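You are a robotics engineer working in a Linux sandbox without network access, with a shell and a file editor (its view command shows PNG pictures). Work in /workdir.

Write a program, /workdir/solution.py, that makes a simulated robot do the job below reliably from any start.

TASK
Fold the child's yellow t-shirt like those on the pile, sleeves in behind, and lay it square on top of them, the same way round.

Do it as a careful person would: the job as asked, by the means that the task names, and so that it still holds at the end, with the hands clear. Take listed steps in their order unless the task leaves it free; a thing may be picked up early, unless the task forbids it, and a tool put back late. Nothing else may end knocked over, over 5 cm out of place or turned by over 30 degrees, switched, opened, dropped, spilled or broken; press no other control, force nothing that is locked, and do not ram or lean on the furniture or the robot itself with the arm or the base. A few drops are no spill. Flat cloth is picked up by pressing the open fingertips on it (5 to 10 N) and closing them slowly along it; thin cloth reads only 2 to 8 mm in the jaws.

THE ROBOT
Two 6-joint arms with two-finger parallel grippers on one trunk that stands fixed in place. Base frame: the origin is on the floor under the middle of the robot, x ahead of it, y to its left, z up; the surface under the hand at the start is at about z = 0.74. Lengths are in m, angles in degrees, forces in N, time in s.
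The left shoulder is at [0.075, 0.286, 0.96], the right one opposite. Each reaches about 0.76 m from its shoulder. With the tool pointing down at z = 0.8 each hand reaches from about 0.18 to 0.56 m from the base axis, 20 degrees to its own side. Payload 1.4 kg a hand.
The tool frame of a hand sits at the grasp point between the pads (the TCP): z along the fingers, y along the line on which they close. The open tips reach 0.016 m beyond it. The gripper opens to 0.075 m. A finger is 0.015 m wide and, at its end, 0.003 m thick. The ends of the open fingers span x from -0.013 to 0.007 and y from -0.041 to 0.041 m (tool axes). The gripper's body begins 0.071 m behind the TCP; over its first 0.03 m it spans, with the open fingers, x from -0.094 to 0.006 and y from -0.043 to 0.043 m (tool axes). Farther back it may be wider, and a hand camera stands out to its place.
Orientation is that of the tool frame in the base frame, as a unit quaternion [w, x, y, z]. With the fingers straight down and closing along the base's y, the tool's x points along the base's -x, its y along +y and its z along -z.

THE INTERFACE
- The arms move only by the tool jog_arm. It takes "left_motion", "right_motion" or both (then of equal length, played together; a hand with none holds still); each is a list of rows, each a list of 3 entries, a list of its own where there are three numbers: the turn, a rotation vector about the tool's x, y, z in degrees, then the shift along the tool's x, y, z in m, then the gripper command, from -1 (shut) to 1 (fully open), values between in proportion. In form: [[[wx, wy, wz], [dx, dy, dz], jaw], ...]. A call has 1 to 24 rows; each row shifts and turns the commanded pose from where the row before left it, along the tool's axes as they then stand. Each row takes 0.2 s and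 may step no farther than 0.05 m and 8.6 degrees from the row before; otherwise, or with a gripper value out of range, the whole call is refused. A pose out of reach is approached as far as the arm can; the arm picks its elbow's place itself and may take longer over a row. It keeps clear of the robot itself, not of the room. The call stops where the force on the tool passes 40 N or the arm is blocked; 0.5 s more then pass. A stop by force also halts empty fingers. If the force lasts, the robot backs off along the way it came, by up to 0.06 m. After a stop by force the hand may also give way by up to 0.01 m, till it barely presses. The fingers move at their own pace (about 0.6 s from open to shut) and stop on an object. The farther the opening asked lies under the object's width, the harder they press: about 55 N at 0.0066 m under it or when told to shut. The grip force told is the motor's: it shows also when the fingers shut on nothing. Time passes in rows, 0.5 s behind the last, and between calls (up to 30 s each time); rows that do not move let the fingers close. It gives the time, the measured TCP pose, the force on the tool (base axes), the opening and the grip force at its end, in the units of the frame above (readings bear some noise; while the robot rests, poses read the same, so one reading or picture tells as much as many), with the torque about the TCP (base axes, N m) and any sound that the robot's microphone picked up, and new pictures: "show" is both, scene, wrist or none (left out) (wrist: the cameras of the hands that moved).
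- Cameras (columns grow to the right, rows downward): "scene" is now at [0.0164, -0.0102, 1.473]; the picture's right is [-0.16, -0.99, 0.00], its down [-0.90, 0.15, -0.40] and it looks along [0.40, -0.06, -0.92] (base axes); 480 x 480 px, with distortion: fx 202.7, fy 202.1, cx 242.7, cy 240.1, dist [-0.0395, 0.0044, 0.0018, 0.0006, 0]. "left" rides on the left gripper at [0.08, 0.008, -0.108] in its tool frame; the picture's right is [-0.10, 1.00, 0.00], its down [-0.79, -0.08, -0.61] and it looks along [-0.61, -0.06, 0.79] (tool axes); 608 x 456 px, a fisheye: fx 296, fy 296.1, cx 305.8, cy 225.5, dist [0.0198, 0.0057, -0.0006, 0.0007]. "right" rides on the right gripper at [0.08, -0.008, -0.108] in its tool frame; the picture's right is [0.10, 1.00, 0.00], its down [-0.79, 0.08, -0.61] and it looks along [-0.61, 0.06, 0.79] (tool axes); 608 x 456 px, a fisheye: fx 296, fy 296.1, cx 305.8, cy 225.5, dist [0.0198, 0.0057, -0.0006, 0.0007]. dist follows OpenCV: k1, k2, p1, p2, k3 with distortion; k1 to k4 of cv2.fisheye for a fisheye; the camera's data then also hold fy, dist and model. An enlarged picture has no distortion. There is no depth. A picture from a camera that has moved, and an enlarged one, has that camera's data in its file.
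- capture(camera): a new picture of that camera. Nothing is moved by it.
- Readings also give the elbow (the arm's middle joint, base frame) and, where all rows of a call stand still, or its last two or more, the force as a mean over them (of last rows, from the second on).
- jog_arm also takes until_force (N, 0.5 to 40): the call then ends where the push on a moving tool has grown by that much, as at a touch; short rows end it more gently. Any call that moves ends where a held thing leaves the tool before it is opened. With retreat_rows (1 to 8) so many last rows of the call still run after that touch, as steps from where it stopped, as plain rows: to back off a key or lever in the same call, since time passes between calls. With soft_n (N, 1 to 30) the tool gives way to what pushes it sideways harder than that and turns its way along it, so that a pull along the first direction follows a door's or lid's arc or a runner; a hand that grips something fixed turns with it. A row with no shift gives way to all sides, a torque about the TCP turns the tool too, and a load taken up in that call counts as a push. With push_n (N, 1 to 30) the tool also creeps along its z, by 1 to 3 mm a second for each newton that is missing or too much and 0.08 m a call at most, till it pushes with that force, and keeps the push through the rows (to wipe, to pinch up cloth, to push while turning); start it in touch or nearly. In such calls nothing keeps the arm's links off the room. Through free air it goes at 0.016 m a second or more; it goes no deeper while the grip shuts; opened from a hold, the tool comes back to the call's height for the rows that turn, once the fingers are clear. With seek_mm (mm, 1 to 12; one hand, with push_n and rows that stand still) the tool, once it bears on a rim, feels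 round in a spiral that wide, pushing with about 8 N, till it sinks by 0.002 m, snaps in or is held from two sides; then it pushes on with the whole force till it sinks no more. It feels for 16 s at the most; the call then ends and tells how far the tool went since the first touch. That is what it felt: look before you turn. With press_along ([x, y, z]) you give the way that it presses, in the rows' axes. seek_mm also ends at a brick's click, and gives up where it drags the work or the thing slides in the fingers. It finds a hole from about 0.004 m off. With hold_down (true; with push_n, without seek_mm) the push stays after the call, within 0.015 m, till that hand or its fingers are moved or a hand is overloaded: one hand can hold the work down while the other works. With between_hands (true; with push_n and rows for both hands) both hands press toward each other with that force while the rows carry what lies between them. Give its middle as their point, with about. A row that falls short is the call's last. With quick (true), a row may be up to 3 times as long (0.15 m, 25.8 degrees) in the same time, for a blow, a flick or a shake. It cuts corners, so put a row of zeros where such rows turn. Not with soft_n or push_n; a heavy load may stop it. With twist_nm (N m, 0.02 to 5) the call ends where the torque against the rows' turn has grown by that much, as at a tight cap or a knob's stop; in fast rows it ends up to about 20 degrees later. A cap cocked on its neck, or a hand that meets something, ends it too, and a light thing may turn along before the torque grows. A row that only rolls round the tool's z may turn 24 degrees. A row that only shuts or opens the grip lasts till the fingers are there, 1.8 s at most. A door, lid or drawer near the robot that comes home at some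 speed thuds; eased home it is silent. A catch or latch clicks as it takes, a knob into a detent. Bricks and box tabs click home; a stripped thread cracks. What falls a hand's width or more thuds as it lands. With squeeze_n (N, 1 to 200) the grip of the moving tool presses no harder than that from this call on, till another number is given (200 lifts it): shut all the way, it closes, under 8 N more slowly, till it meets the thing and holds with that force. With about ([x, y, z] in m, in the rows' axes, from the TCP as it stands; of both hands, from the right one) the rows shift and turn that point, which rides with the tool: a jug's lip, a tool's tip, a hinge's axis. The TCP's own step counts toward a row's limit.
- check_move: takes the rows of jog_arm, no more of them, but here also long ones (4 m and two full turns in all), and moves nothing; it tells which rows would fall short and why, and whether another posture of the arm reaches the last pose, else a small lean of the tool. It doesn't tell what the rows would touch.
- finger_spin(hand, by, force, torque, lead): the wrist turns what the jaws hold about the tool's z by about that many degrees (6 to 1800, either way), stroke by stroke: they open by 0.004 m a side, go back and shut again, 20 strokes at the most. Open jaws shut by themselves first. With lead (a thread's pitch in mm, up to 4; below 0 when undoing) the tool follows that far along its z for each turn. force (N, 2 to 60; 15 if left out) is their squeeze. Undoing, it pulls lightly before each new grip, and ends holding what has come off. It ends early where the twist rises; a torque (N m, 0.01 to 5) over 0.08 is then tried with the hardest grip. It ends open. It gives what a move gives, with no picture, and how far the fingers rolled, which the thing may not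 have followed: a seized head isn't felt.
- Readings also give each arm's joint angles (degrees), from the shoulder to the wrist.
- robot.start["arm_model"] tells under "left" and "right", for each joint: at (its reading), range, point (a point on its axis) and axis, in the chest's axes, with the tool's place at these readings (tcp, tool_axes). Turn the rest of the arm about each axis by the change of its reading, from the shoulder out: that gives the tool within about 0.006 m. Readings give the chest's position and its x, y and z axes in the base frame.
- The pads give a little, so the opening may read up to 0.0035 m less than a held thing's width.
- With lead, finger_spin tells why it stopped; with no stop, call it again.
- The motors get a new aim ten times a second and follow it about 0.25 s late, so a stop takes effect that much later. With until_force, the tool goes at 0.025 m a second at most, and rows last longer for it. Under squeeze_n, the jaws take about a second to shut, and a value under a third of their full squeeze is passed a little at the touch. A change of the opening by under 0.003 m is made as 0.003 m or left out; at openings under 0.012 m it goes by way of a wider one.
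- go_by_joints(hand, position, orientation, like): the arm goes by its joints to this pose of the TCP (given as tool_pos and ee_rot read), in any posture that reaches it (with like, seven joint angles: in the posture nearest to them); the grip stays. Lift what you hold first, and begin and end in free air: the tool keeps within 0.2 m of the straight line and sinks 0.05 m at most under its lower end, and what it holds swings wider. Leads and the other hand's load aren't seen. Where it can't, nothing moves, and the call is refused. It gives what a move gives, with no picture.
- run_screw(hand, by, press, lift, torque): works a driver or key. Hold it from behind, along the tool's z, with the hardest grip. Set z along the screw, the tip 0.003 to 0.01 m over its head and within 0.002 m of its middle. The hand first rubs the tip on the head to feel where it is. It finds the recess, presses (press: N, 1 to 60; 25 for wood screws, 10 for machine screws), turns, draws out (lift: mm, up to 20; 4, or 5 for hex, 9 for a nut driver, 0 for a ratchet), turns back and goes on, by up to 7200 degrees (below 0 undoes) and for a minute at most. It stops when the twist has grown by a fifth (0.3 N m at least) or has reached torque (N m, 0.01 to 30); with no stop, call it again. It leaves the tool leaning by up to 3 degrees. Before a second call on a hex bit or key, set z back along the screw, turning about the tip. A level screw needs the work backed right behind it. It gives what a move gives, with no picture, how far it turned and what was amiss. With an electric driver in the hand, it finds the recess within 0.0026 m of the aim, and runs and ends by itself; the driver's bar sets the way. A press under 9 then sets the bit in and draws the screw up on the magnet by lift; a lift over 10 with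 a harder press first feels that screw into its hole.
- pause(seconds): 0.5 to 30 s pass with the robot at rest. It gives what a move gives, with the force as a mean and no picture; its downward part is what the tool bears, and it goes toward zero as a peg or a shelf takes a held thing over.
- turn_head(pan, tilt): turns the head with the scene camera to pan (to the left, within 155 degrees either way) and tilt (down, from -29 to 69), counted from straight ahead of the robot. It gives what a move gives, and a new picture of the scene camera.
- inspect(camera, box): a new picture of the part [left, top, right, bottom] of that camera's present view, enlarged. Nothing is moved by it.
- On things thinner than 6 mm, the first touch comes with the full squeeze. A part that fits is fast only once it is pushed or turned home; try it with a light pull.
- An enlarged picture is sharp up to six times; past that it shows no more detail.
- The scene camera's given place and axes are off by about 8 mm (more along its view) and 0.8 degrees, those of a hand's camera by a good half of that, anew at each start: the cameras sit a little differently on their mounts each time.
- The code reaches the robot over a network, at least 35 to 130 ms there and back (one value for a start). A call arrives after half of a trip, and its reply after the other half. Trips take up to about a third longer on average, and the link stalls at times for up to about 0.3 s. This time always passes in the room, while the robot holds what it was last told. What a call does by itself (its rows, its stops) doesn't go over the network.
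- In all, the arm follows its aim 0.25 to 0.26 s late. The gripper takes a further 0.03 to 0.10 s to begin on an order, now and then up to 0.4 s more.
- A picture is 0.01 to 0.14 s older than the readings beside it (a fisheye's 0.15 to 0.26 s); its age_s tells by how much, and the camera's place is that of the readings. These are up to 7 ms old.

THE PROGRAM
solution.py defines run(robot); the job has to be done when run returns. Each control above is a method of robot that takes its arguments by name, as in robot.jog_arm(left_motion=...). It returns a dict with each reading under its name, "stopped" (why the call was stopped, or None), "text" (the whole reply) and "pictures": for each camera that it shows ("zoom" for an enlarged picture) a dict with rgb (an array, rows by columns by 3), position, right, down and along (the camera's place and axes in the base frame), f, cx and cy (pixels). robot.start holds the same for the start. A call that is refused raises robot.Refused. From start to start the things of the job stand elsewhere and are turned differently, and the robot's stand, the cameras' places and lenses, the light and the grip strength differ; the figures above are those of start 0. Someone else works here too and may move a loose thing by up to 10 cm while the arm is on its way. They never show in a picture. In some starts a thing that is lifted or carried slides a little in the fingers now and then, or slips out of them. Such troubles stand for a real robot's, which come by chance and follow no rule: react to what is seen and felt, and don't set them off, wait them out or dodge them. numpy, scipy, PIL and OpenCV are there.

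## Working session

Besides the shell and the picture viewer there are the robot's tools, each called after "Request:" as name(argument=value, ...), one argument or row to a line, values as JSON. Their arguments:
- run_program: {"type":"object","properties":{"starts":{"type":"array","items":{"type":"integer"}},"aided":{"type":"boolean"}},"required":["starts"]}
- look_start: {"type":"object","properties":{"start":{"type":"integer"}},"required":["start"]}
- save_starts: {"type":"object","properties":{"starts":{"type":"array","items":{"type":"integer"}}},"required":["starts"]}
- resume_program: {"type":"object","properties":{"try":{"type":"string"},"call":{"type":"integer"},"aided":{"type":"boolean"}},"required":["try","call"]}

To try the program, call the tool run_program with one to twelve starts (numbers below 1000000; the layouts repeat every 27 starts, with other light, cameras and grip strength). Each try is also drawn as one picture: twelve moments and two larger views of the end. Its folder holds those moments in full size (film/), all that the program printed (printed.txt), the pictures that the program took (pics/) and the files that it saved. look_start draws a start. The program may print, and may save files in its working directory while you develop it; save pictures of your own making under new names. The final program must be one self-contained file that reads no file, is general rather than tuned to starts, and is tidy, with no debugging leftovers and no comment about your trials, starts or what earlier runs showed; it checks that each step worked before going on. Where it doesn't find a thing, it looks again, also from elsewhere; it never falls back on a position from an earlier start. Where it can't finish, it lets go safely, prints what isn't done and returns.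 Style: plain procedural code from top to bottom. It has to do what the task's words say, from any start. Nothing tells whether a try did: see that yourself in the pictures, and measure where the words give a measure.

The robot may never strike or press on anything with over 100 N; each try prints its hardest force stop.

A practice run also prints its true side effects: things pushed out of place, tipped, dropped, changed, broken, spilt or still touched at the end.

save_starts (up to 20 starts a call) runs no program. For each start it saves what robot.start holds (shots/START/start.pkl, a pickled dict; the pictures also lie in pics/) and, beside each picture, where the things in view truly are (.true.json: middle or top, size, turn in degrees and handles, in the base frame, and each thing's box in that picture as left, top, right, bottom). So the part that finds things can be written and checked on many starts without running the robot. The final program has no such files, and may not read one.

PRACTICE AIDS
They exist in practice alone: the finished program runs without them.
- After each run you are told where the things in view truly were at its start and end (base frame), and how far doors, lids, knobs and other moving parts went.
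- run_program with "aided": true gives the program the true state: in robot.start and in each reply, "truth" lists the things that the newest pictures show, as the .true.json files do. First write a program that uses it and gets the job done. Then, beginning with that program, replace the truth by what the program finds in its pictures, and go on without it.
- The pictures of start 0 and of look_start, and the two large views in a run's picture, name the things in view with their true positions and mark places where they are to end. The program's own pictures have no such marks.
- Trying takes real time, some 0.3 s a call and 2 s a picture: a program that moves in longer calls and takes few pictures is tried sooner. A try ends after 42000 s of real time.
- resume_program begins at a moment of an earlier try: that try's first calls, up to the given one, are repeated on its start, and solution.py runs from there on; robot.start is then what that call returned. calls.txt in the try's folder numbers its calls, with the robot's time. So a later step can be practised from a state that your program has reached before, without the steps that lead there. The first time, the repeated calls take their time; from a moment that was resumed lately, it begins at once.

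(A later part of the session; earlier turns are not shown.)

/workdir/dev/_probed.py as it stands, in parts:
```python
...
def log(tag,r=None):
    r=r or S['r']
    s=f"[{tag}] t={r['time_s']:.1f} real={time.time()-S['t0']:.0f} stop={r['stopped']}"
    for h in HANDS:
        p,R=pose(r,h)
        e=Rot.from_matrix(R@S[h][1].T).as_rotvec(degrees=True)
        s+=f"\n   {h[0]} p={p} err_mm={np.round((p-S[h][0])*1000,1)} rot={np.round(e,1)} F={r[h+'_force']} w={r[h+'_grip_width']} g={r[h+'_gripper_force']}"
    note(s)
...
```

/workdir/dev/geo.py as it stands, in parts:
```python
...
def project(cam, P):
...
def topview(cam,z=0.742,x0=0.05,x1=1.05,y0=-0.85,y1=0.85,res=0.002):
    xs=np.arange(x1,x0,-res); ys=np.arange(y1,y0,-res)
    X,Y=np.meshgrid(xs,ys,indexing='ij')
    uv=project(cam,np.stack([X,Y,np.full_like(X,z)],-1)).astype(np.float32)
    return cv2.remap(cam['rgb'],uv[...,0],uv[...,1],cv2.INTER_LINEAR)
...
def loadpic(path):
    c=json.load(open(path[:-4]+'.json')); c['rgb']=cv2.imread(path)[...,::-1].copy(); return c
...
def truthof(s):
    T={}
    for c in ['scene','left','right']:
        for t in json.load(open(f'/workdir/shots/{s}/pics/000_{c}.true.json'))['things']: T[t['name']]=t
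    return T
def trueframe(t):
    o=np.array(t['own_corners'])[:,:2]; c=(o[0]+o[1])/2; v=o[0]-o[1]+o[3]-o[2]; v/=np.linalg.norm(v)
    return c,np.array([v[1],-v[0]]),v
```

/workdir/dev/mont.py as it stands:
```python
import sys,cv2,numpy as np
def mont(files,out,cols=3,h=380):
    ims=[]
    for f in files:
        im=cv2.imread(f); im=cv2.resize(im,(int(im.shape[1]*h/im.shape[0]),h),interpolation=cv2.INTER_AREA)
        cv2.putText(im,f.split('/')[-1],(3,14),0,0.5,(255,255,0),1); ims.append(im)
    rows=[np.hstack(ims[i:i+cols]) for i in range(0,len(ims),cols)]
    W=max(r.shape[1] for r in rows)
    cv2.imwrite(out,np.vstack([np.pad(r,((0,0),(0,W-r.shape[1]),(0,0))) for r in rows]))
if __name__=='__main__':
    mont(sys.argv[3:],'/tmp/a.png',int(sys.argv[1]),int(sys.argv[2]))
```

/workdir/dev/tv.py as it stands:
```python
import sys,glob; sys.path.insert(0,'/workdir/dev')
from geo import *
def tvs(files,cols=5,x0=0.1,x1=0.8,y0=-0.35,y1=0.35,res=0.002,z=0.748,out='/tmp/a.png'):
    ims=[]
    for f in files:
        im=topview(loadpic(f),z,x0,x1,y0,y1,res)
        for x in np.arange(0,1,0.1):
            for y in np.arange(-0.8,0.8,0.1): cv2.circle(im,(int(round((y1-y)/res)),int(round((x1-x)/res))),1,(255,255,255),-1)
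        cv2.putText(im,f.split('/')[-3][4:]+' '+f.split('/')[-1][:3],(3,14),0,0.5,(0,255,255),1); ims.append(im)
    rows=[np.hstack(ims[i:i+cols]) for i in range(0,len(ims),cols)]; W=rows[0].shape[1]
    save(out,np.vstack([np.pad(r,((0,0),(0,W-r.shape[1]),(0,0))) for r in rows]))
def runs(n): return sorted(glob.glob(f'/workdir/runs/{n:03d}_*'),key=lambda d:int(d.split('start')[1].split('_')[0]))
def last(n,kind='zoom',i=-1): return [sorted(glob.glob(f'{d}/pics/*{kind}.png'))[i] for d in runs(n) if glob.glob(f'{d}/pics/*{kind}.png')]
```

```bash
cd /workdir; python3 - <<'E'
import sys; sys.path.insert(0,'dev')
from tv import *
fs=[]
for d in runs(19):
    z=sorted(glob.glob(d+'/pics/*zoom.png')); fs+=[z[1],z[-1]]
a=[]; 
tvs(fs[0::2],6,0.2,0.56,-0.02,0.54,0.0018,out='/tmp/b.png')
tvs(fs[1::2],6,0.2,0.56,-0.4,0.16,0.0018,z=0.782,out='/tmp/c.png')
cv2.imwrite('/tmp/a.png',np.vstack([cv2.imread('/tmp/b.png'),cv2.imread('/tmp/c.png')]))
E
for s in 0 1 12; do echo == $s; sed -n '/^strip/,$p' runs/019_start$s/log.txt | grep -v '^   l p=\[0.13' | sed 's/ real=.*//; s/ w=.*//' | cut -c1-130 | paste -sd' ' | sed 's/ \[\(beside\|touch\|pushed\|clamped\|carried\)\]/\n\1/g; s/ PILE/\nPILE/g; s/ planned/\nplanned/g; s/  */ /g; s/rot=\[[^]]*\]//g'; done
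```

```text
== 0
strip [0.3804 0.268 ] 85.84871673583984 0.4191453974032113 0.20763057740195764
PILE [0.407, -0.523, 0.771] 10.0 [0.418, -0.511, 0.75] 7.0
beside t=35.6 r p=[ 0.4317 -0.667 0.7871] err_mm=[ 2. -15.5 8.1]  F=[-0.3, 0.5, 1.0]
touch t=36.6 r p=[ 0.4235 -0.6242 0.7678] err_mm=[-1.8 2.7 -1.2]  F=[-3.4, 3.7, 0.3]
pushed t=38.0 r p=[ 0.4323 -0.5671 0.766 ] err_mm=[ 4.4 -20. -1. ]  F=[0.8, -8.3, 6.2]
pushed t=39.8 r p=[ 0.4283 -0.4457 0.777 ] err_mm=[-3.1 21.5 10. ]  F=[2.4, -2.7, -1.0]
pushed t=41.1 r p=[ 0.437 -0.3851 0.7682] err_mm=[2. 2.2 1.2]  F=[2.6, -0.6, -1.4]
pushed t=42.3 r p=[ 0.4326 -0.3385 0.7671] err_mm=[ 0.9 -0.9 0.1]  F=[2.5, -0.4, -0.5]
planned (array([ 0.4134, -0.2337]), np.float64(10.0))
PILE [0.362, -0.254, 0.771] 18.0 [0.371, -0.249, 0.75] 16.0
beside t=51.0 l p=[ 0.3238 -0.1413 0.7743] err_mm=[ 2. -1.4 -0.3]  F=[0.1, 1.6, 0.6] r p=[ 0.3924 -0.3653 0.7779] err_mm=[-4.1 4.7 3.3]  F=[1.9, -0.1, -0.3]
clamped t=51.9 l p=[ 0.3322 -0.1666 0.7712] err_mm=[ 2.7 -3. 4.6]  F=[-2.1, 3.9, 3.1] r p=[ 0.3868 -0.348 0.7667] err_mm=[-2. -1.8 0.1]  F=[0.9, -2.0, -0.2]
carried t=53.6 l p=[ 0.3067 -0.111 0.7571] err_mm=[-1.7 0.2 -9.5]  F=[1.5, -1.1, -1.1] r p=[ 0.4596 -0.2462 0.7638] err_mm=[13.7 -1.1 -2.8]  F=[-2.0, -1.2, 0.7]
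carried t=54.6 l p=[ 0.3041 -0.1024 0.7693] err_mm=[-0.6 -5. 2.7]  F=[0.8, -1.3, -1.6] r p=[ 0.4664 -0.2149 0.7678] err_mm=[ 5.7 -5.7 1.9]  F=[-2.3, -0.2, 0.2]
planned [ 0.385 -0.15 ] 55
PILE [0.367, -0.193, 0.771] 61.0 [0.363, -0.186, 0.75] 59.0
beside t=65.5 l p=[ 0.4189 -0.0644 0.7768] err_mm=[-12.4 3.1 2.7]  F=[-2.7, 1.4, 0.8] r p=[ 0.2981 -0.3132 0.7759] err_mm=[2.1 1.6 1.3]  F=[0.2, -1.0, 0.2]
clamped t=66.4 l p=[ 0.4169 -0.085 0.7687] err_mm=[-2.3 4.3 2.6]  F=[-2.6, 7.1, 6.6] r p=[ 0.3069 -0.2934 0.7667] err_mm=[-1.2 -0.4 0.1]  F=[-1.8, -0.7, 1.8]
carried t=68.1 l p=[0.3569 0.0203 0.7621] err_mm=[-2.6 -0.5 -4.5]  F=[2.6, 3.1, 4.2] r p=[ 0.3518 -0.2228 0.7624] err_mm=[ 9.1 -12.2 -4.2]  F=[-1.8, -7.0, 4.6]
planned [ 0.3541 -0.0951] 85.84871673583984
== 1
strip [0.3882 0.2684] 87.92996978759766 0.433283426366595 0.20543863952802027
PILE [0.369, -0.398, 0.771] -3.0 [0.379, -0.398, 0.75] -6.0
beside t=37.5 l p=[0.1402 0.5988 1. ] err_mm=[0.1 0. 0.1]  F=[-1.4, -1.2, -0.6] r p=[ 0.358 -0.532 0.7806] err_mm=[-4.2 -3.7 1.6]  F=[2.3, -1.0, -0.2]
touch t=38.4 l p=[0.1402 0.5988 1. ] err_mm=[0. 0. 0.]  F=[-0.7, -1.6, -0.1] r p=[ 0.3665 -0.506 0.7673] err_mm=[ 3. -2.6 -1.7]  F=[1.5, -2.5, -1.3]
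pushed t=40.0 l p=[0.1402 0.5988 1. ] err_mm=[0. 0. 0.]  F=[-0.2, -0.2, -0.4] r p=[ 0.3864 -0.4277 0.7659] err_mm=[ 3.1 -1.1 -1.1]  F=[1.1, -1.4, -0.9]
pushed t=41.3 l p=[0.1402 0.5989 1. ] err_mm=[0. 0.1 0. ]  F=[-0.6, -0.9, -1.0] r p=[ 0.418 -0.3545 0.7716] err_mm=[ 5.6 -4.9 4.6]  F=[-1.6, -0.6, 2.0]
pushed t=42.1 l p=[0.1403 0.5988 1. ] err_mm=[ 0.1 -0.1 0. ]  F=[-0.3, -1.1, 0.4] r p=[ 0.4201 -0.3388 0.769 ] err_mm=[2.6 0.6 2. ]  F=[-0.9, -0.6, 2.4]
planned (array([ 0.4107, -0.2341]), np.float64(3.7082088760560663))
PILE [0.383, -0.237, 0.771] 3.0 [0.396, -0.236, 0.75] 4.0
beside t=51.2 l p=[ 0.3695 -0.1127 0.7772] err_mm=[-4.2 3.6 2.6]  F=[-1.7, 1.6, 0.9] r p=[ 0.3813 -0.3553 0.7769] err_mm=[-5. 2.7 2.3]  F=[0.3, 0.6, 1.3]
clamped t=52.0 l p=[ 0.3723 -0.1342 0.7672] err_mm=[-2.3 -0.9 0.6]  F=[-1.9, 1.6, 1.3] r p=[ 0.3833 -0.3405 0.765 ] err_mm=[-2.1 0.5 -1.6]  F=[1.2, -1.7, -0.4]
carried t=55.4 l p=[ 0.3087 -0.1182 0.7591] err_mm=[ 10.6 -25.4 -7.5]  F=[0.4, 0.5, 0.0] r p=[ 0.4598 -0.1981 0.7667] err_mm=[-7.2 16.1 1. ]  F=[-2.7, -2.5, 0.2]
planned [ 0.385 -0.15 ] 55
== 12
strip [0.3907 0.2493] 87.32457733154297 0.44727883670623947 0.2060664354566727
PILE [0.321, -0.515, 0.771] -14.0 [0.331, -0.515, 0.75] -16.0
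beside t=42.2 l p=[0.1405 0.5993 0.9989] err_mm=[0.1 0. 0.1]  F=[-2.0, -1.6, -1.0] r p=[ 0.2834 -0.6429 0.7778] err_mm=[-6. -1.3 -1.2]  F=[1.3, -2.7, -0.5]
touch t=43.4 l p=[0.1405 0.5993 0.9989] err_mm=[0. 0. 0.]  F=[-1.1, -2.1, -1.2] r p=[ 0.2979 -0.6206 0.7667] err_mm=[ 2.4 -3.2 -2.3]  F=[0.2, -2.2, -1.6]
pushed t=44.9 l p=[0.1405 0.5994 0.9989] err_mm=[0. 0.1 0. ]  F=[-1.0, -1.7, -0.9] r p=[ 0.3332 -0.5455 0.7681] err_mm=[-0.9 -1.4 1.1]  F=[2.2, -1.8, -0.7]
pushed t=46.3 l p=[0.1405 0.5994 0.9989] err_mm=[0. 0. 0.]  F=[-0.5, -1.7, 0.0] r p=[ 0.3617 -0.47 0.7676] err_mm=[ 1.3 -1.5 0.6]  F=[1.7, -1.9, -1.3]
pushed t=47.7 l p=[0.1405 0.5994 0.9989] err_mm=[0. 0. 0.]  F=[-0.7, -1.0, 0.1] r p=[ 0.3889 -0.3951 0.7675] err_mm=[ 2.3 -2.1 0.5]  F=[2.6, -1.9, 0.2]
pushed t=49.0 l p=[0.1405 0.5995 0.9989] err_mm=[0. 0.1 0. ]  F=[-1.0, -1.0, -0.3] r p=[ 0.4237 -0.337 0.7704] err_mm=[ 9.2 -1.5 3.4]  F=[-0.3, 0.5, 0.7]
planned (array([ 0.4118, -0.2301]), np.float64(1.4393875545602812))
PILE [0.358, -0.235, 0.771] 5.0 [0.37, -0.23, 0.75] 4.0
beside t=58.2 l p=[ 0.3419 -0.115 0.7755] err_mm=[-2.6 -0.3 0.9]  F=[-2.0, 1.1, 0.8] r p=[ 0.3624 -0.3526 0.777 ] err_mm=[-3.2 3.2 2.4]  F=[-0.1, -0.4, 0.6]
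clamped t=59.3 l p=[ 0.3465 -0.1377 0.7699] err_mm=[-0.1 1.9 3.3]  F=[-2.5, 7.2, 6.1] r p=[ 0.3595 -0.3341 0.7678] err_mm=[-3.9 -3.2 1.2]  F=[1.5, -6.0, 6.1]
carried t=61.1 l p=[ 0.3173 -0.1106 0.7603] err_mm=[-3.6 0.3 -6.3]  F=[1.6, -0.4, -1.7] r p=[ 0.4249 -0.2769 0.766 ] err_mm=[ 8. 0.2 -0.6]  F=[-1.6, 0.3, 0.9]
carried t=63.0 l p=[ 0.3026 -0.0993 0.7675] err_mm=[-2.1 -1.9 0.9]  F=[1.0, -0.8, -1.3] r p=[ 0.4689 -0.2143 0.766 ] err_mm=[ 8.2 -5.1 0.1]  F=[-3.5, -0.3, 2.3]
planned [ 0.385 -0.15 ] 55
```

View /tmp/a.png

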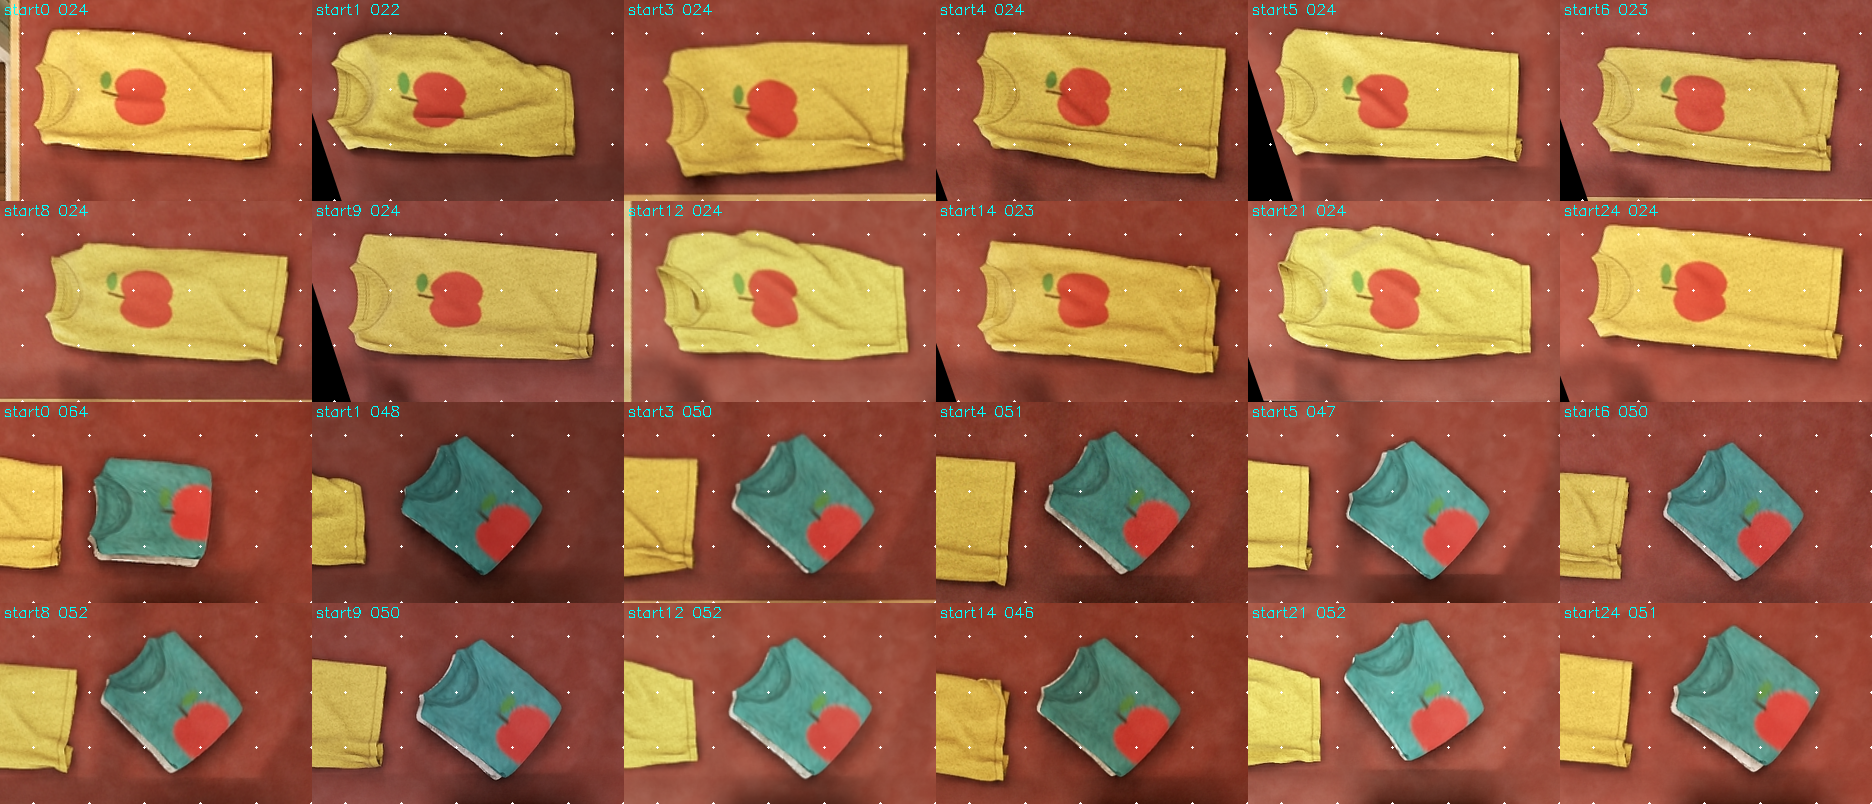

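```bash
cd /workdir; cat > dev/logs.py <<'E'
import re,glob,sys,numpy as np
def parse(f):
    out=[]; cur=None
    for l in open(f):
        m=re.match(r'\[(\w+)\] t=([\d.]+) real=(\d+) stop=(.*)',l)
        if m: cur=dict(tag=m[1],t=float(m[2]),real=int(m[3]),stop=m[4]); out.append(cur); continue
        m=re.match(r'   ([lr]) p=\[(.*?)\] err_mm=\[(.*?)\] rot=\[(.*?)\] F=\[(.*?)\] w=(\S+) g=(\S+)',l)
        if m: cur[m[1]]=dict(p=np.array(m[2].split(),float),e=np.array(m[3].split(),float),rot=np.array(m[4].split(),float),F=np.array(m[5].split(','),float),w=float(m[6])*1000,g=float(m[7]))
    return out
def runs(n): return sorted(glob.glob(f'/workdir/runs/{n:03d}_*'),key=lambda d:int(d.split('start')[1].split('_')[0]))
E
python3 - <<'E'
import sys; sys.path.insert(0,'dev')
from logs import *
for d in runs(19):
    L=parse(d+'/log.txt'); a,p,t,r,l=L[:5]
    print(d[-7:],'dt',round(p['t']-a['t'],1),*[f"| {h} w={p[h]['w']:.1f}>{t[h]['w']:.1f} e={p[h]['e']} Fz={p[h]['F'][2]} z={p[h]['p'][2]:.3f}" for h in 'lr'],'D',np.round([np.linalg.norm(x['l']['p']-x['r']['p']) for x in (p,t,r,l)],3))
E
python3 dev/mont.py 4 400 runs/019_start{1,12,21,4}/pics/01[234]_scene.png
```

```text
_start0 dt 3.2 | l w=3.2>3.2 e=[13.7 -2.4 -6.5] Fz=10.1 z=0.757 | r w=3.0>3.0 e=[ 1.7  1.  -6.9] Fz=8.5 z=0.758 D [0.354 0.362 0.361 0.359]
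_start1 dt 7.6 | l w=4.7>4.7 e=[14.1 -3.3 -5.7] Fz=9.9 z=0.757 | r w=2.2>2.2 e=[ 3.9  9.8 -3.7] Fz=9.3 z=0.761 D [0.358 0.351 0.356 0.356]
_start3 dt 2.4 | l w=2.7>2.6 e=[ 4.5  0.8 -0.8] Fz=10.5 z=0.767 | r w=3.4>3.2 e=[ 1.2  5.5 -3.1] Fz=9.3 z=0.760 D [0.35  0.352 0.367 0.356]
_start4 dt 3.3 | l w=3.3>3.3 e=[11.2 -3.4 -1.7] Fz=9.8 z=0.762 | r w=3.3>3.0 e=[ 2.7  7.3 -3.2] Fz=8.4 z=0.761 D [0.354 0.35  0.356 0.359]
_start5 dt 2.3 | l w=3.5>3.5 e=[10.7 -3.8 -5.4] Fz=10.5 z=0.758 | r w=3.2>3.2 e=[ 0.5 -0.1 -4.1] Fz=8.7 z=0.761 D [0.354 0.359 0.353 0.354]
_start6 dt 7.6 | l w=3.8>3.8 e=[10.4 -3.4 -2.1] Fz=9.5 z=0.761 | r w=4.1>3.8 e=[ 2.8  7.3 -3.2] Fz=8.5 z=0.760 D [0.35  0.365 0.35  0.352]
_start8 dt 7.7 | l w=1.7>1.7 e=[ 24.2  -5.8 -16.4] Fz=9.2 z=0.748 | r w=3.2>3.2 e=[ 2.   6.5 -2.8] Fz=9.3 z=0.763 D [0.368 0.354 0.353 0.36 ]
_start9 dt 7.6 | l w=3.4>3.4 e=[16.3 -4.4 -4.5] Fz=8.4 z=0.760 | r w=3.4>3.4 e=[ 3.7  8.4 -6.5] Fz=8.8 z=0.759 D [0.361 0.354 0.358 0.359]
start12 dt 7.8 | l w=4.3>4.3 e=[13.4 -2.2 -4.5] Fz=9.2 z=0.758 | r w=2.0>2.0 e=[ 3.7  8.3 -1.8] Fz=8.4 z=0.763 D [0.353 0.346 0.358 0.359]
start14 dt 7.5 | l w=3.6>3.5 e=[16.9 -5.  -9.3] Fz=9.7 z=0.753 | r w=3.9>3.8 e=[ 2.   7.9 -2.4] Fz=9.5 z=0.764 D [0.367 0.367 0.358 0.353]
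start21 dt 3.1 | l w=3.0>3.0 e=[11.4 -6.1 -3.2] Fz=8.7 z=0.760 | r w=2.2>2.2 e=[ 2.6  9.9 -3.3] Fz=8.5 z=0.763 D [0.355 0.348 0.358 0.36 ]
start24 dt 3.8 | l w=2.3>2.1 e=[ 23.5  -6.6 -15.3] Fz=6.8 z=0.746 | r w=3.4>3.4 e=[ 1.1  4.2 -4. ] Fz=8.4 z=0.760 D [0.368 0.356 0.358 0.36 ][ WARN:0@0.007] global loadsave.cpp:275 findDecoder imread_('runs/019_start1/pics/01[234]_scene.png'): can't open/read file: check file path/integrity
Traceback (most recent call last):
  File "/workdir/dev/mont.py", line 11, in <module>
    mont(sys.argv[3:],'/tmp/a.png',int(sys.argv[1]),int(sys.argv[2]))
    ~~~~^^^^^^^^^^^^^^^^^^^^^^^^^^^^^^^^^^^^^^^^^^^^^^^^^^^^^^^^^^^^^
  File "/workdir/dev/mont.py", line 5, in mont
    im=cv2.imread(f); im=cv2.resize(im,(int(im.shape[1]*h/im.shape[0]),h),interpolation=cv2.INTER_AREA)
                                            ^^^^^^^^
AttributeError: 'NoneType' object has no attribute 'shape'
```

View /tmp/a.png

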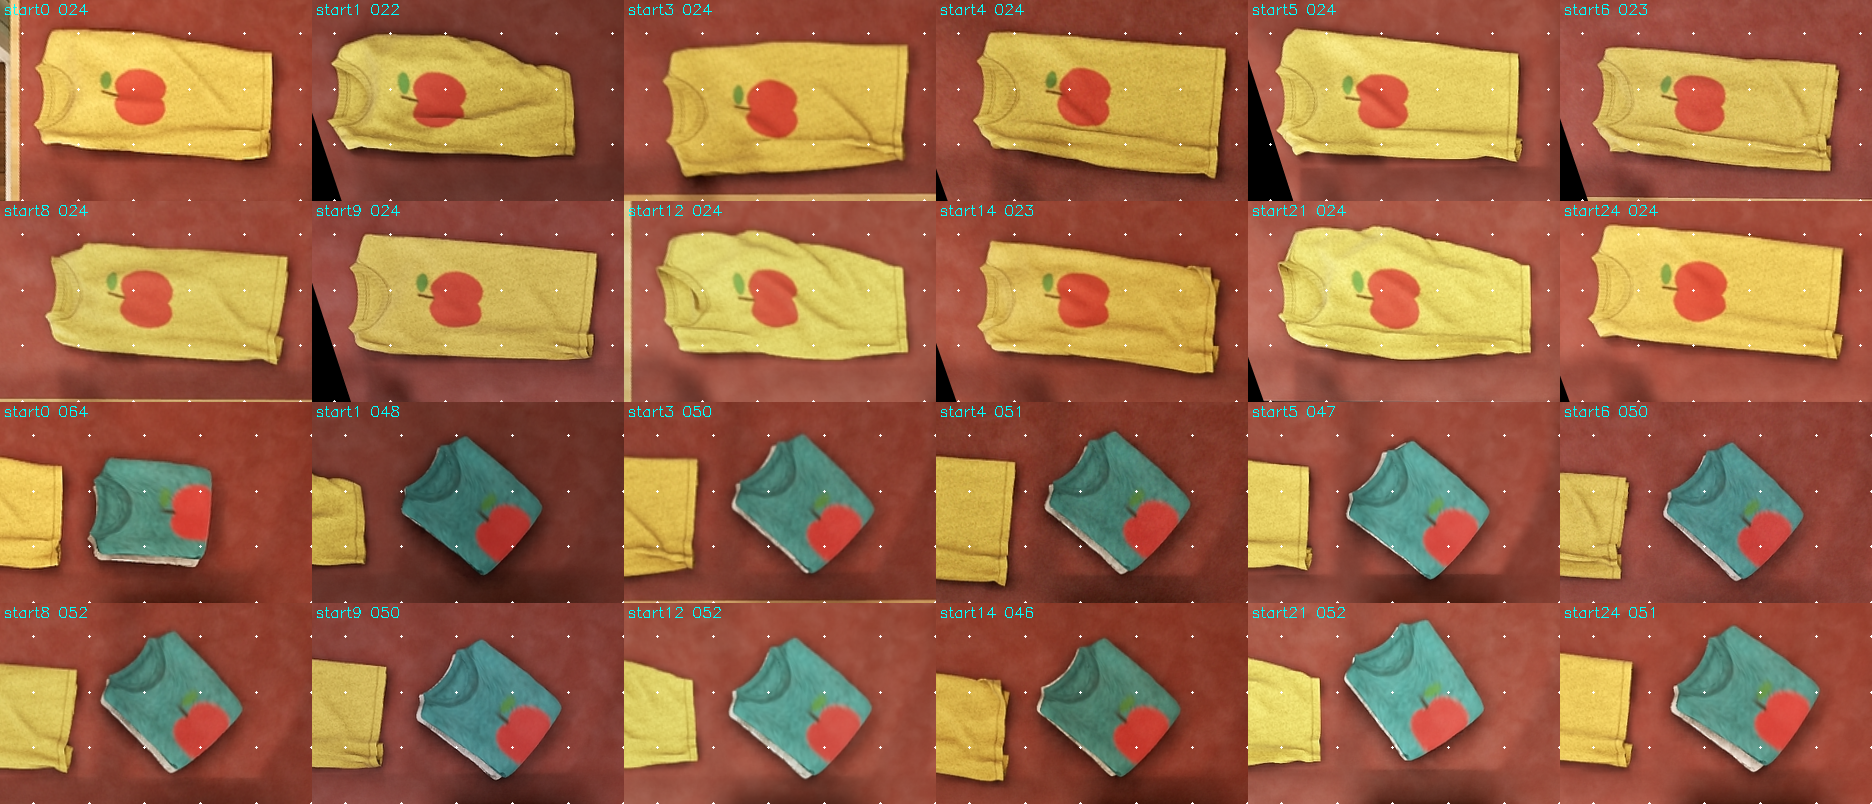

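```bash
cd /workdir; cat dev/geo.py | head -40; python3 - <<'E'
import sys; sys.path.insert(0,'dev')
from tv import *
np.set_printoptions(precision=2,suppress=True,linewidth=170)
def ch(im,P,pic):
    uv=project(pic,np.array(P)).round().astype(int); v=np.median(np.array([im[b,a] for a,b in uv]),0)+4.
    return f"{v[0]:3.0f} {np.log(v[1]/v[0]):5.2f} {np.log(v[2]/v[1]):5.2f} |"
print('   shirt           table            rim(front)        basket')
for d in runs(19):
    s=int(d.split('start')[1]); t=truthof(s)['yellow t-shirt']; c,u,v=trueframe(t)
    pic=loadpic(d+'/pics/003_zoom.png'); im=pic['rgb']
    f=np.log(cv2.GaussianBlur(topview(pic,0.742,0.1,0.9,-0.3,0.75,0.003),(0,0),1).astype(float)+4); a=f[...,1]-f[...,0]; b=f[...,2]-f[...,1]
    X,Y=np.meshgrid(np.arange(0.9,0.1,-0.003),np.arange(0.75,-0.3,-0.003),indexing='ij'); U=(X-c[0])*u[0]+(Y-c[1])*u[1]; V=(X-c[0])*v[0]+(Y-c[1])*v[1]
    def q(m): return f"a {np.percentile(a[m],[2,50,98])} b {np.percentile(b[m],[2,50,98])}"
    sh=(U>0.05)&(U<0.18)&(abs(V)<0.13); tb=(U>0.05)&(U<0.2)&(V>0.22)&(V<0.45); bk=(U>0.45)&(U<0.58)&(V>0.36)&(V<0.55)
    print(s,q(sh),'|',q(tb),'|',q(bk))
E
```

```text
import numpy as np, cv2, pickle, json
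def project(cam, P):
    P=np.asarray(P,float); d=P-np.asarray(cam['position'])
    x,y,z=d@np.asarray(cam['right']),d@np.asarray(cam['down']),d@np.asarray(cam['along'])
    k=cam.get('dist'); fy=cam.get('fy',cam['f'])
    if cam.get('model')=='fisheye':
        r=np.hypot(x,y)+1e-12; t=np.arctan2(r,z)
        s=t*(1+k[0]*t**2+k[1]*t**4+k[2]*t**6+k[3]*t**8)/r
        a,b=x*s,y*s
    else:
        z=np.maximum(z,1e-6); a,b=x/z,y/z
        if k is not None:
            r2=a*a+b*b; g=1+k[0]*r2+k[1]*r2**2+k[4]*r2**3
            a,b=a*g+2*k[2]*a*b+k[3]*(r2+2*a*a), b*g+k[2]*(r2+2*b*b)+2*k[3]*a*b
    return np.stack([cam['cx']+cam['f']*a,cam['cy']+fy*b],-1)
def topview(cam,z=0.742,x0=0.05,x1=1.05,y0=-0.85,y1=0.85,res=0.002):
    xs=np.arange(x1,x0,-res); ys=np.arange(y1,y0,-res)
    X,Y=np.meshgrid(xs,ys,indexing='ij')
    uv=project(cam,np.stack([X,Y,np.full_like(X,z)],-1)).astype(np.float32)
    return cv2.remap(cam['rgb'],uv[...,0],uv[...,1],cv2.INTER_LINEAR)
def grid(im,x1,y1,res,step=0.1):
    im=im.copy()
    for x in np.arange(-1,1.5,step):
        r=int(round((x1-x)/res))
        if 0<=r<im.shape[0]:
            im[r,::4]=255; cv2.putText(im,f'{x:.2f}',(0,r),0,0.35,(255,255,255))
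    for y in np.arange(-1,1.5,step):
        c=int(round((y1-y)/res))
        if 0<=c<im.shape[1]:
            im[::4,c]=255; cv2.putText(im,f'{y:.2f}',(c,10),0,0.35,(255,255,255))
    return im
def loadpic(path):
    c=json.load(open(path[:-4]+'.json')); c['rgb']=cv2.imread(path)[...,::-1].copy(); return c
def save(p,im): cv2.imwrite(p,im[...,::-1])
HALF=np.array([[0,0.1665],[0.257,0.1665],[0.249,0.203],[0.343,0.259],[0.408,0.150],[0.438,0.068],[0.452,0.054],[0.440,0.035],[0.436,0]])
OUT=np.vstack([HALF,HALF[-2::-1]*[1,-1]])
def rays(cam,uv):
    uv=np.asarray(uv,float).reshape(-1,1,2); K=np.array([[cam['f'],0,cam['cx']],[0,cam.get('fy',cam['f']),cam['cy']],[0,0,1.]])
    if cam.get('model')=='fisheye': ab=cv2.fisheye.undistortPoints(uv,K,np.array(cam['dist'],float))
    else: ab=cv2.undistortPoints(uv,K,np.array(cam.get('dist',np.zeros(5)),float))
   shirt           table            rim(front)        basket
0 a [-0.36 -0.22 -0.18] b [-1.08 -0.91 -0.81] | a [-0.78 -0.73 -0.67] b [-0.27 -0.24 -0.22] | a [-0.32 -0.23 -0.15] b [-0.54 -0.47 -0.31]
1 a [-0.24 -0.2  -0.16] b [-0.97 -0.89 -0.84] | a [-0.71 -0.66 -0.61] b [-0.18 -0.15 -0.12] | a [-0.22 -0.19 -0.17] b [-0.44 -0.41 -0.38]
3 a [-0.22 -0.18 -0.16] b [-0.92 -0.85 -0.81] | a [-0.76 -0.71 -0.66] b [-0.24 -0.21 -0.19] | a [-0.27 -0.22 -0.2 ] b [-0.48 -0.43 -0.4 ]
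4 a [-0.29 -0.19 -0.17] b [-1.02 -0.9  -0.85] | a [-0.76 -0.71 -0.64] b [-0.25 -0.22 -0.18] | a [-0.3  -0.22 -0.18] b [-0.54 -0.46 -0.4 ]
5 a [-0.19 -0.12 -0.11] b [-0.9  -0.77 -0.73] | a [-0.68 -0.63 -0.57] b [-0.2  -0.18 -0.15] | a [-0.24 -0.14 -0.11] b [-0.48 -0.38 -0.31]
6 a [-0.17 -0.15 -0.13] b [-0.8  -0.74 -0.69] | a [-0.69 -0.64 -0.58] b [-0.15 -0.13 -0.1 ] | a [-0.25 -0.17 -0.15] b [-0.41 -0.34 -0.28]
8 a [-0.17 -0.12 -0.1 ] b [-0.88 -0.76 -0.7 ] | a [-0.69 -0.64 -0.56] b [-0.21 -0.19 -0.16] | a [-0.76 -0.16 -0.11] b [-0.49 -0.36 -0.22]
9 a [-0.18 -0.15 -0.13] b [-0.82 -0.73 -0.68] | a [-0.69 -0.64 -0.58] b [-0.13 -0.1  -0.08] | a [-0.21 -0.16 -0.14] b [-0.34 -0.31 -0.27]
12 a [-0.18 -0.08 -0.06] b [-0.93 -0.74 -0.68] | a [-0.63 -0.58 -0.52] b [-0.21 -0.19 -0.15] | a [-0.14 -0.1  -0.09] b [-0.41 -0.37 -0.35]
14 a [-0.26 -0.21 -0.19] b [-0.98 -0.9  -0.85] | a [-0.76 -0.68 -0.61] b [-0.26 -0.23 -0.19] | a [-0.27 -0.23 -0.21] b [-0.53 -0.48 -0.45]
21 a [-0.17 -0.08 -0.07] b [-0.92 -0.75 -0.69] | a [-0.62 -0.57 -0.51] b [-0.2  -0.18 -0.15] | a [-0.74 -0.11 -0.08] b [-0.42 -0.33 -0.19]
24 a [-0.28 -0.17 -0.15] b [-0.99 -0.82 -0.76] | a [-0.72 -0.67 -0.61] b [-0.22 -0.2  -0.18] | a [-0.85 -0.19 -0.16] b [-0.46 -0.39 -0.26]
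```

```bash
cd /workdir; python3 - <<'E'
import sys; sys.path.insert(0,'dev')
from tv import *
for s in range(27):
    T={}
    for k in (s+54,s+27,s):
        try: T.update(truthof(k))
        except Exception as e: pass
    c,u,v=trueframe(T['yellow t-shirt']); p=T.get('folded teal t-shirt')
    print(s,'hem',c.round(3),round(np.degrees(np.arctan2(u[1],u[0]))),'pile',p and (p['centre'][:2],p['yaw']+90),end=' | ' if s%2==0 else '\n')
E
sed -n 40,80p dev/geo.py
```

```text
0 hem [ 0.168 -0.06 ] 0 pile ([0.407, -0.523], 10.0) | 1 hem [0.22  0.041] -2 pile ([0.369, -0.398], -3.0)
2 hem [ 0.268 -0.004] -3 pile ([0.431, -0.464], 29.0) | 3 hem [ 0.256 -0.02 ] 1 pile ([0.354, -0.462], 3.0)
4 hem [ 0.19  -0.006] -1 pile ([0.422, -0.437], -15.0) | 5 hem [ 0.208 -0.029] 4 pile ([0.441, -0.393], 25.0)
6 hem [ 0.23  -0.012] 1 pile ([0.361, -0.462], -11.0) | 7 hem [ 0.234 -0.048] 0 pile ([0.389, -0.471], 2.0)
8 hem [0.22  0.026] 4 pile ([0.35, -0.418], 11.0) | 9 hem [0.198 0.018] 2 pile ([0.392, -0.407], -4.0)
10 hem [0.325 0.088] 2 pile ([0.554, -0.328], -21.0) | 11 hem [ 0.212 -0.126] 1 pile ([0.414, -0.578], 20.0)
12 hem [ 0.188 -0.038] -5 pile ([0.321, -0.515], -14.0) | 13 hem [ 0.279 -0.008] -2 pile ([0.418, -0.441], -11.0)
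14 hem [0.212 0.078] -2 pile ([0.434, -0.3], 3.0) | 15 hem [ 0.258 -0.132] 0 pile ([0.378, -0.508], -7.0)
16 hem [ 0.264 -0.104] 0 pile ([0.443, -0.538], -4.0) | 17 hem [ 0.278 -0.088] -5 pile ([0.529, -0.51], 8.0)
18 hem [ 0.281 -0.104] -2 pile ([0.532, -0.52], -20.0) | 19 hem [0.246 0.078] 1 pile ([0.538, -0.354], 25.0)
20 hem [ 0.204 -0.068] 0 pile ([0.367, -0.455], -5.0) | 21 hem [ 0.19  -0.036] 4 pile ([0.333, -0.381], 7.0)
22 hem [ 0.215 -0.063] -3 pile ([0.365, -0.42], -23.0) | 23 hem [0.252 0.104] -2 pile ([0.366, -0.262], 10.0)
24 hem [ 0.178 -0.027] 1 pile ([0.411, -0.443], -24.0) | 25 hem [0.218 0.042] -2 pile ([0.377, -0.387], -23.0)
26 hem [ 0.184 -0.078] 1 pile ([0.474, -0.469], -25.0) |     else: ab=cv2.undistortPoints(uv,K,np.array(cam.get('dist',np.zeros(5)),float))
    ab=ab.reshape(-1,2)
    return ab[:,:1]*np.array(cam['right'])+ab[:,1:]*np.array(cam['down'])+np.array(cam['along'])
def polydist(P,poly):
    a=poly; b=np.roll(poly,-1,0); e=b-a
    t=np.clip(((P[:,None]-a)*e).sum(-1)/(e*e).sum(-1),0,1); d=P[:,None]-a-t[...,None]*e
    n=np.linalg.norm(d,axis=-1); i=n.argmin(1); r=np.arange(len(P))
    return n[r,i]*np.sign(e[i,0]*d[r,i,1]-e[i,1]*d[r,i,0])
def truthof(s):
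    T={}
    for c in ['scene','left','right']:
        for t in json.load(open(f'/workdir/shots/{s}/pics/000_{c}.true.json'))['things']: T[t['name']]=t
    return T
def trueframe(t):
    o=np.array(t['own_corners'])[:,:2]; c=(o[0]+o[1])/2; v=o[0]-o[1]+o[3]-o[2]; v/=np.linalg.norm(v)
    return c,np.array([v[1],-v[0]]),v
```

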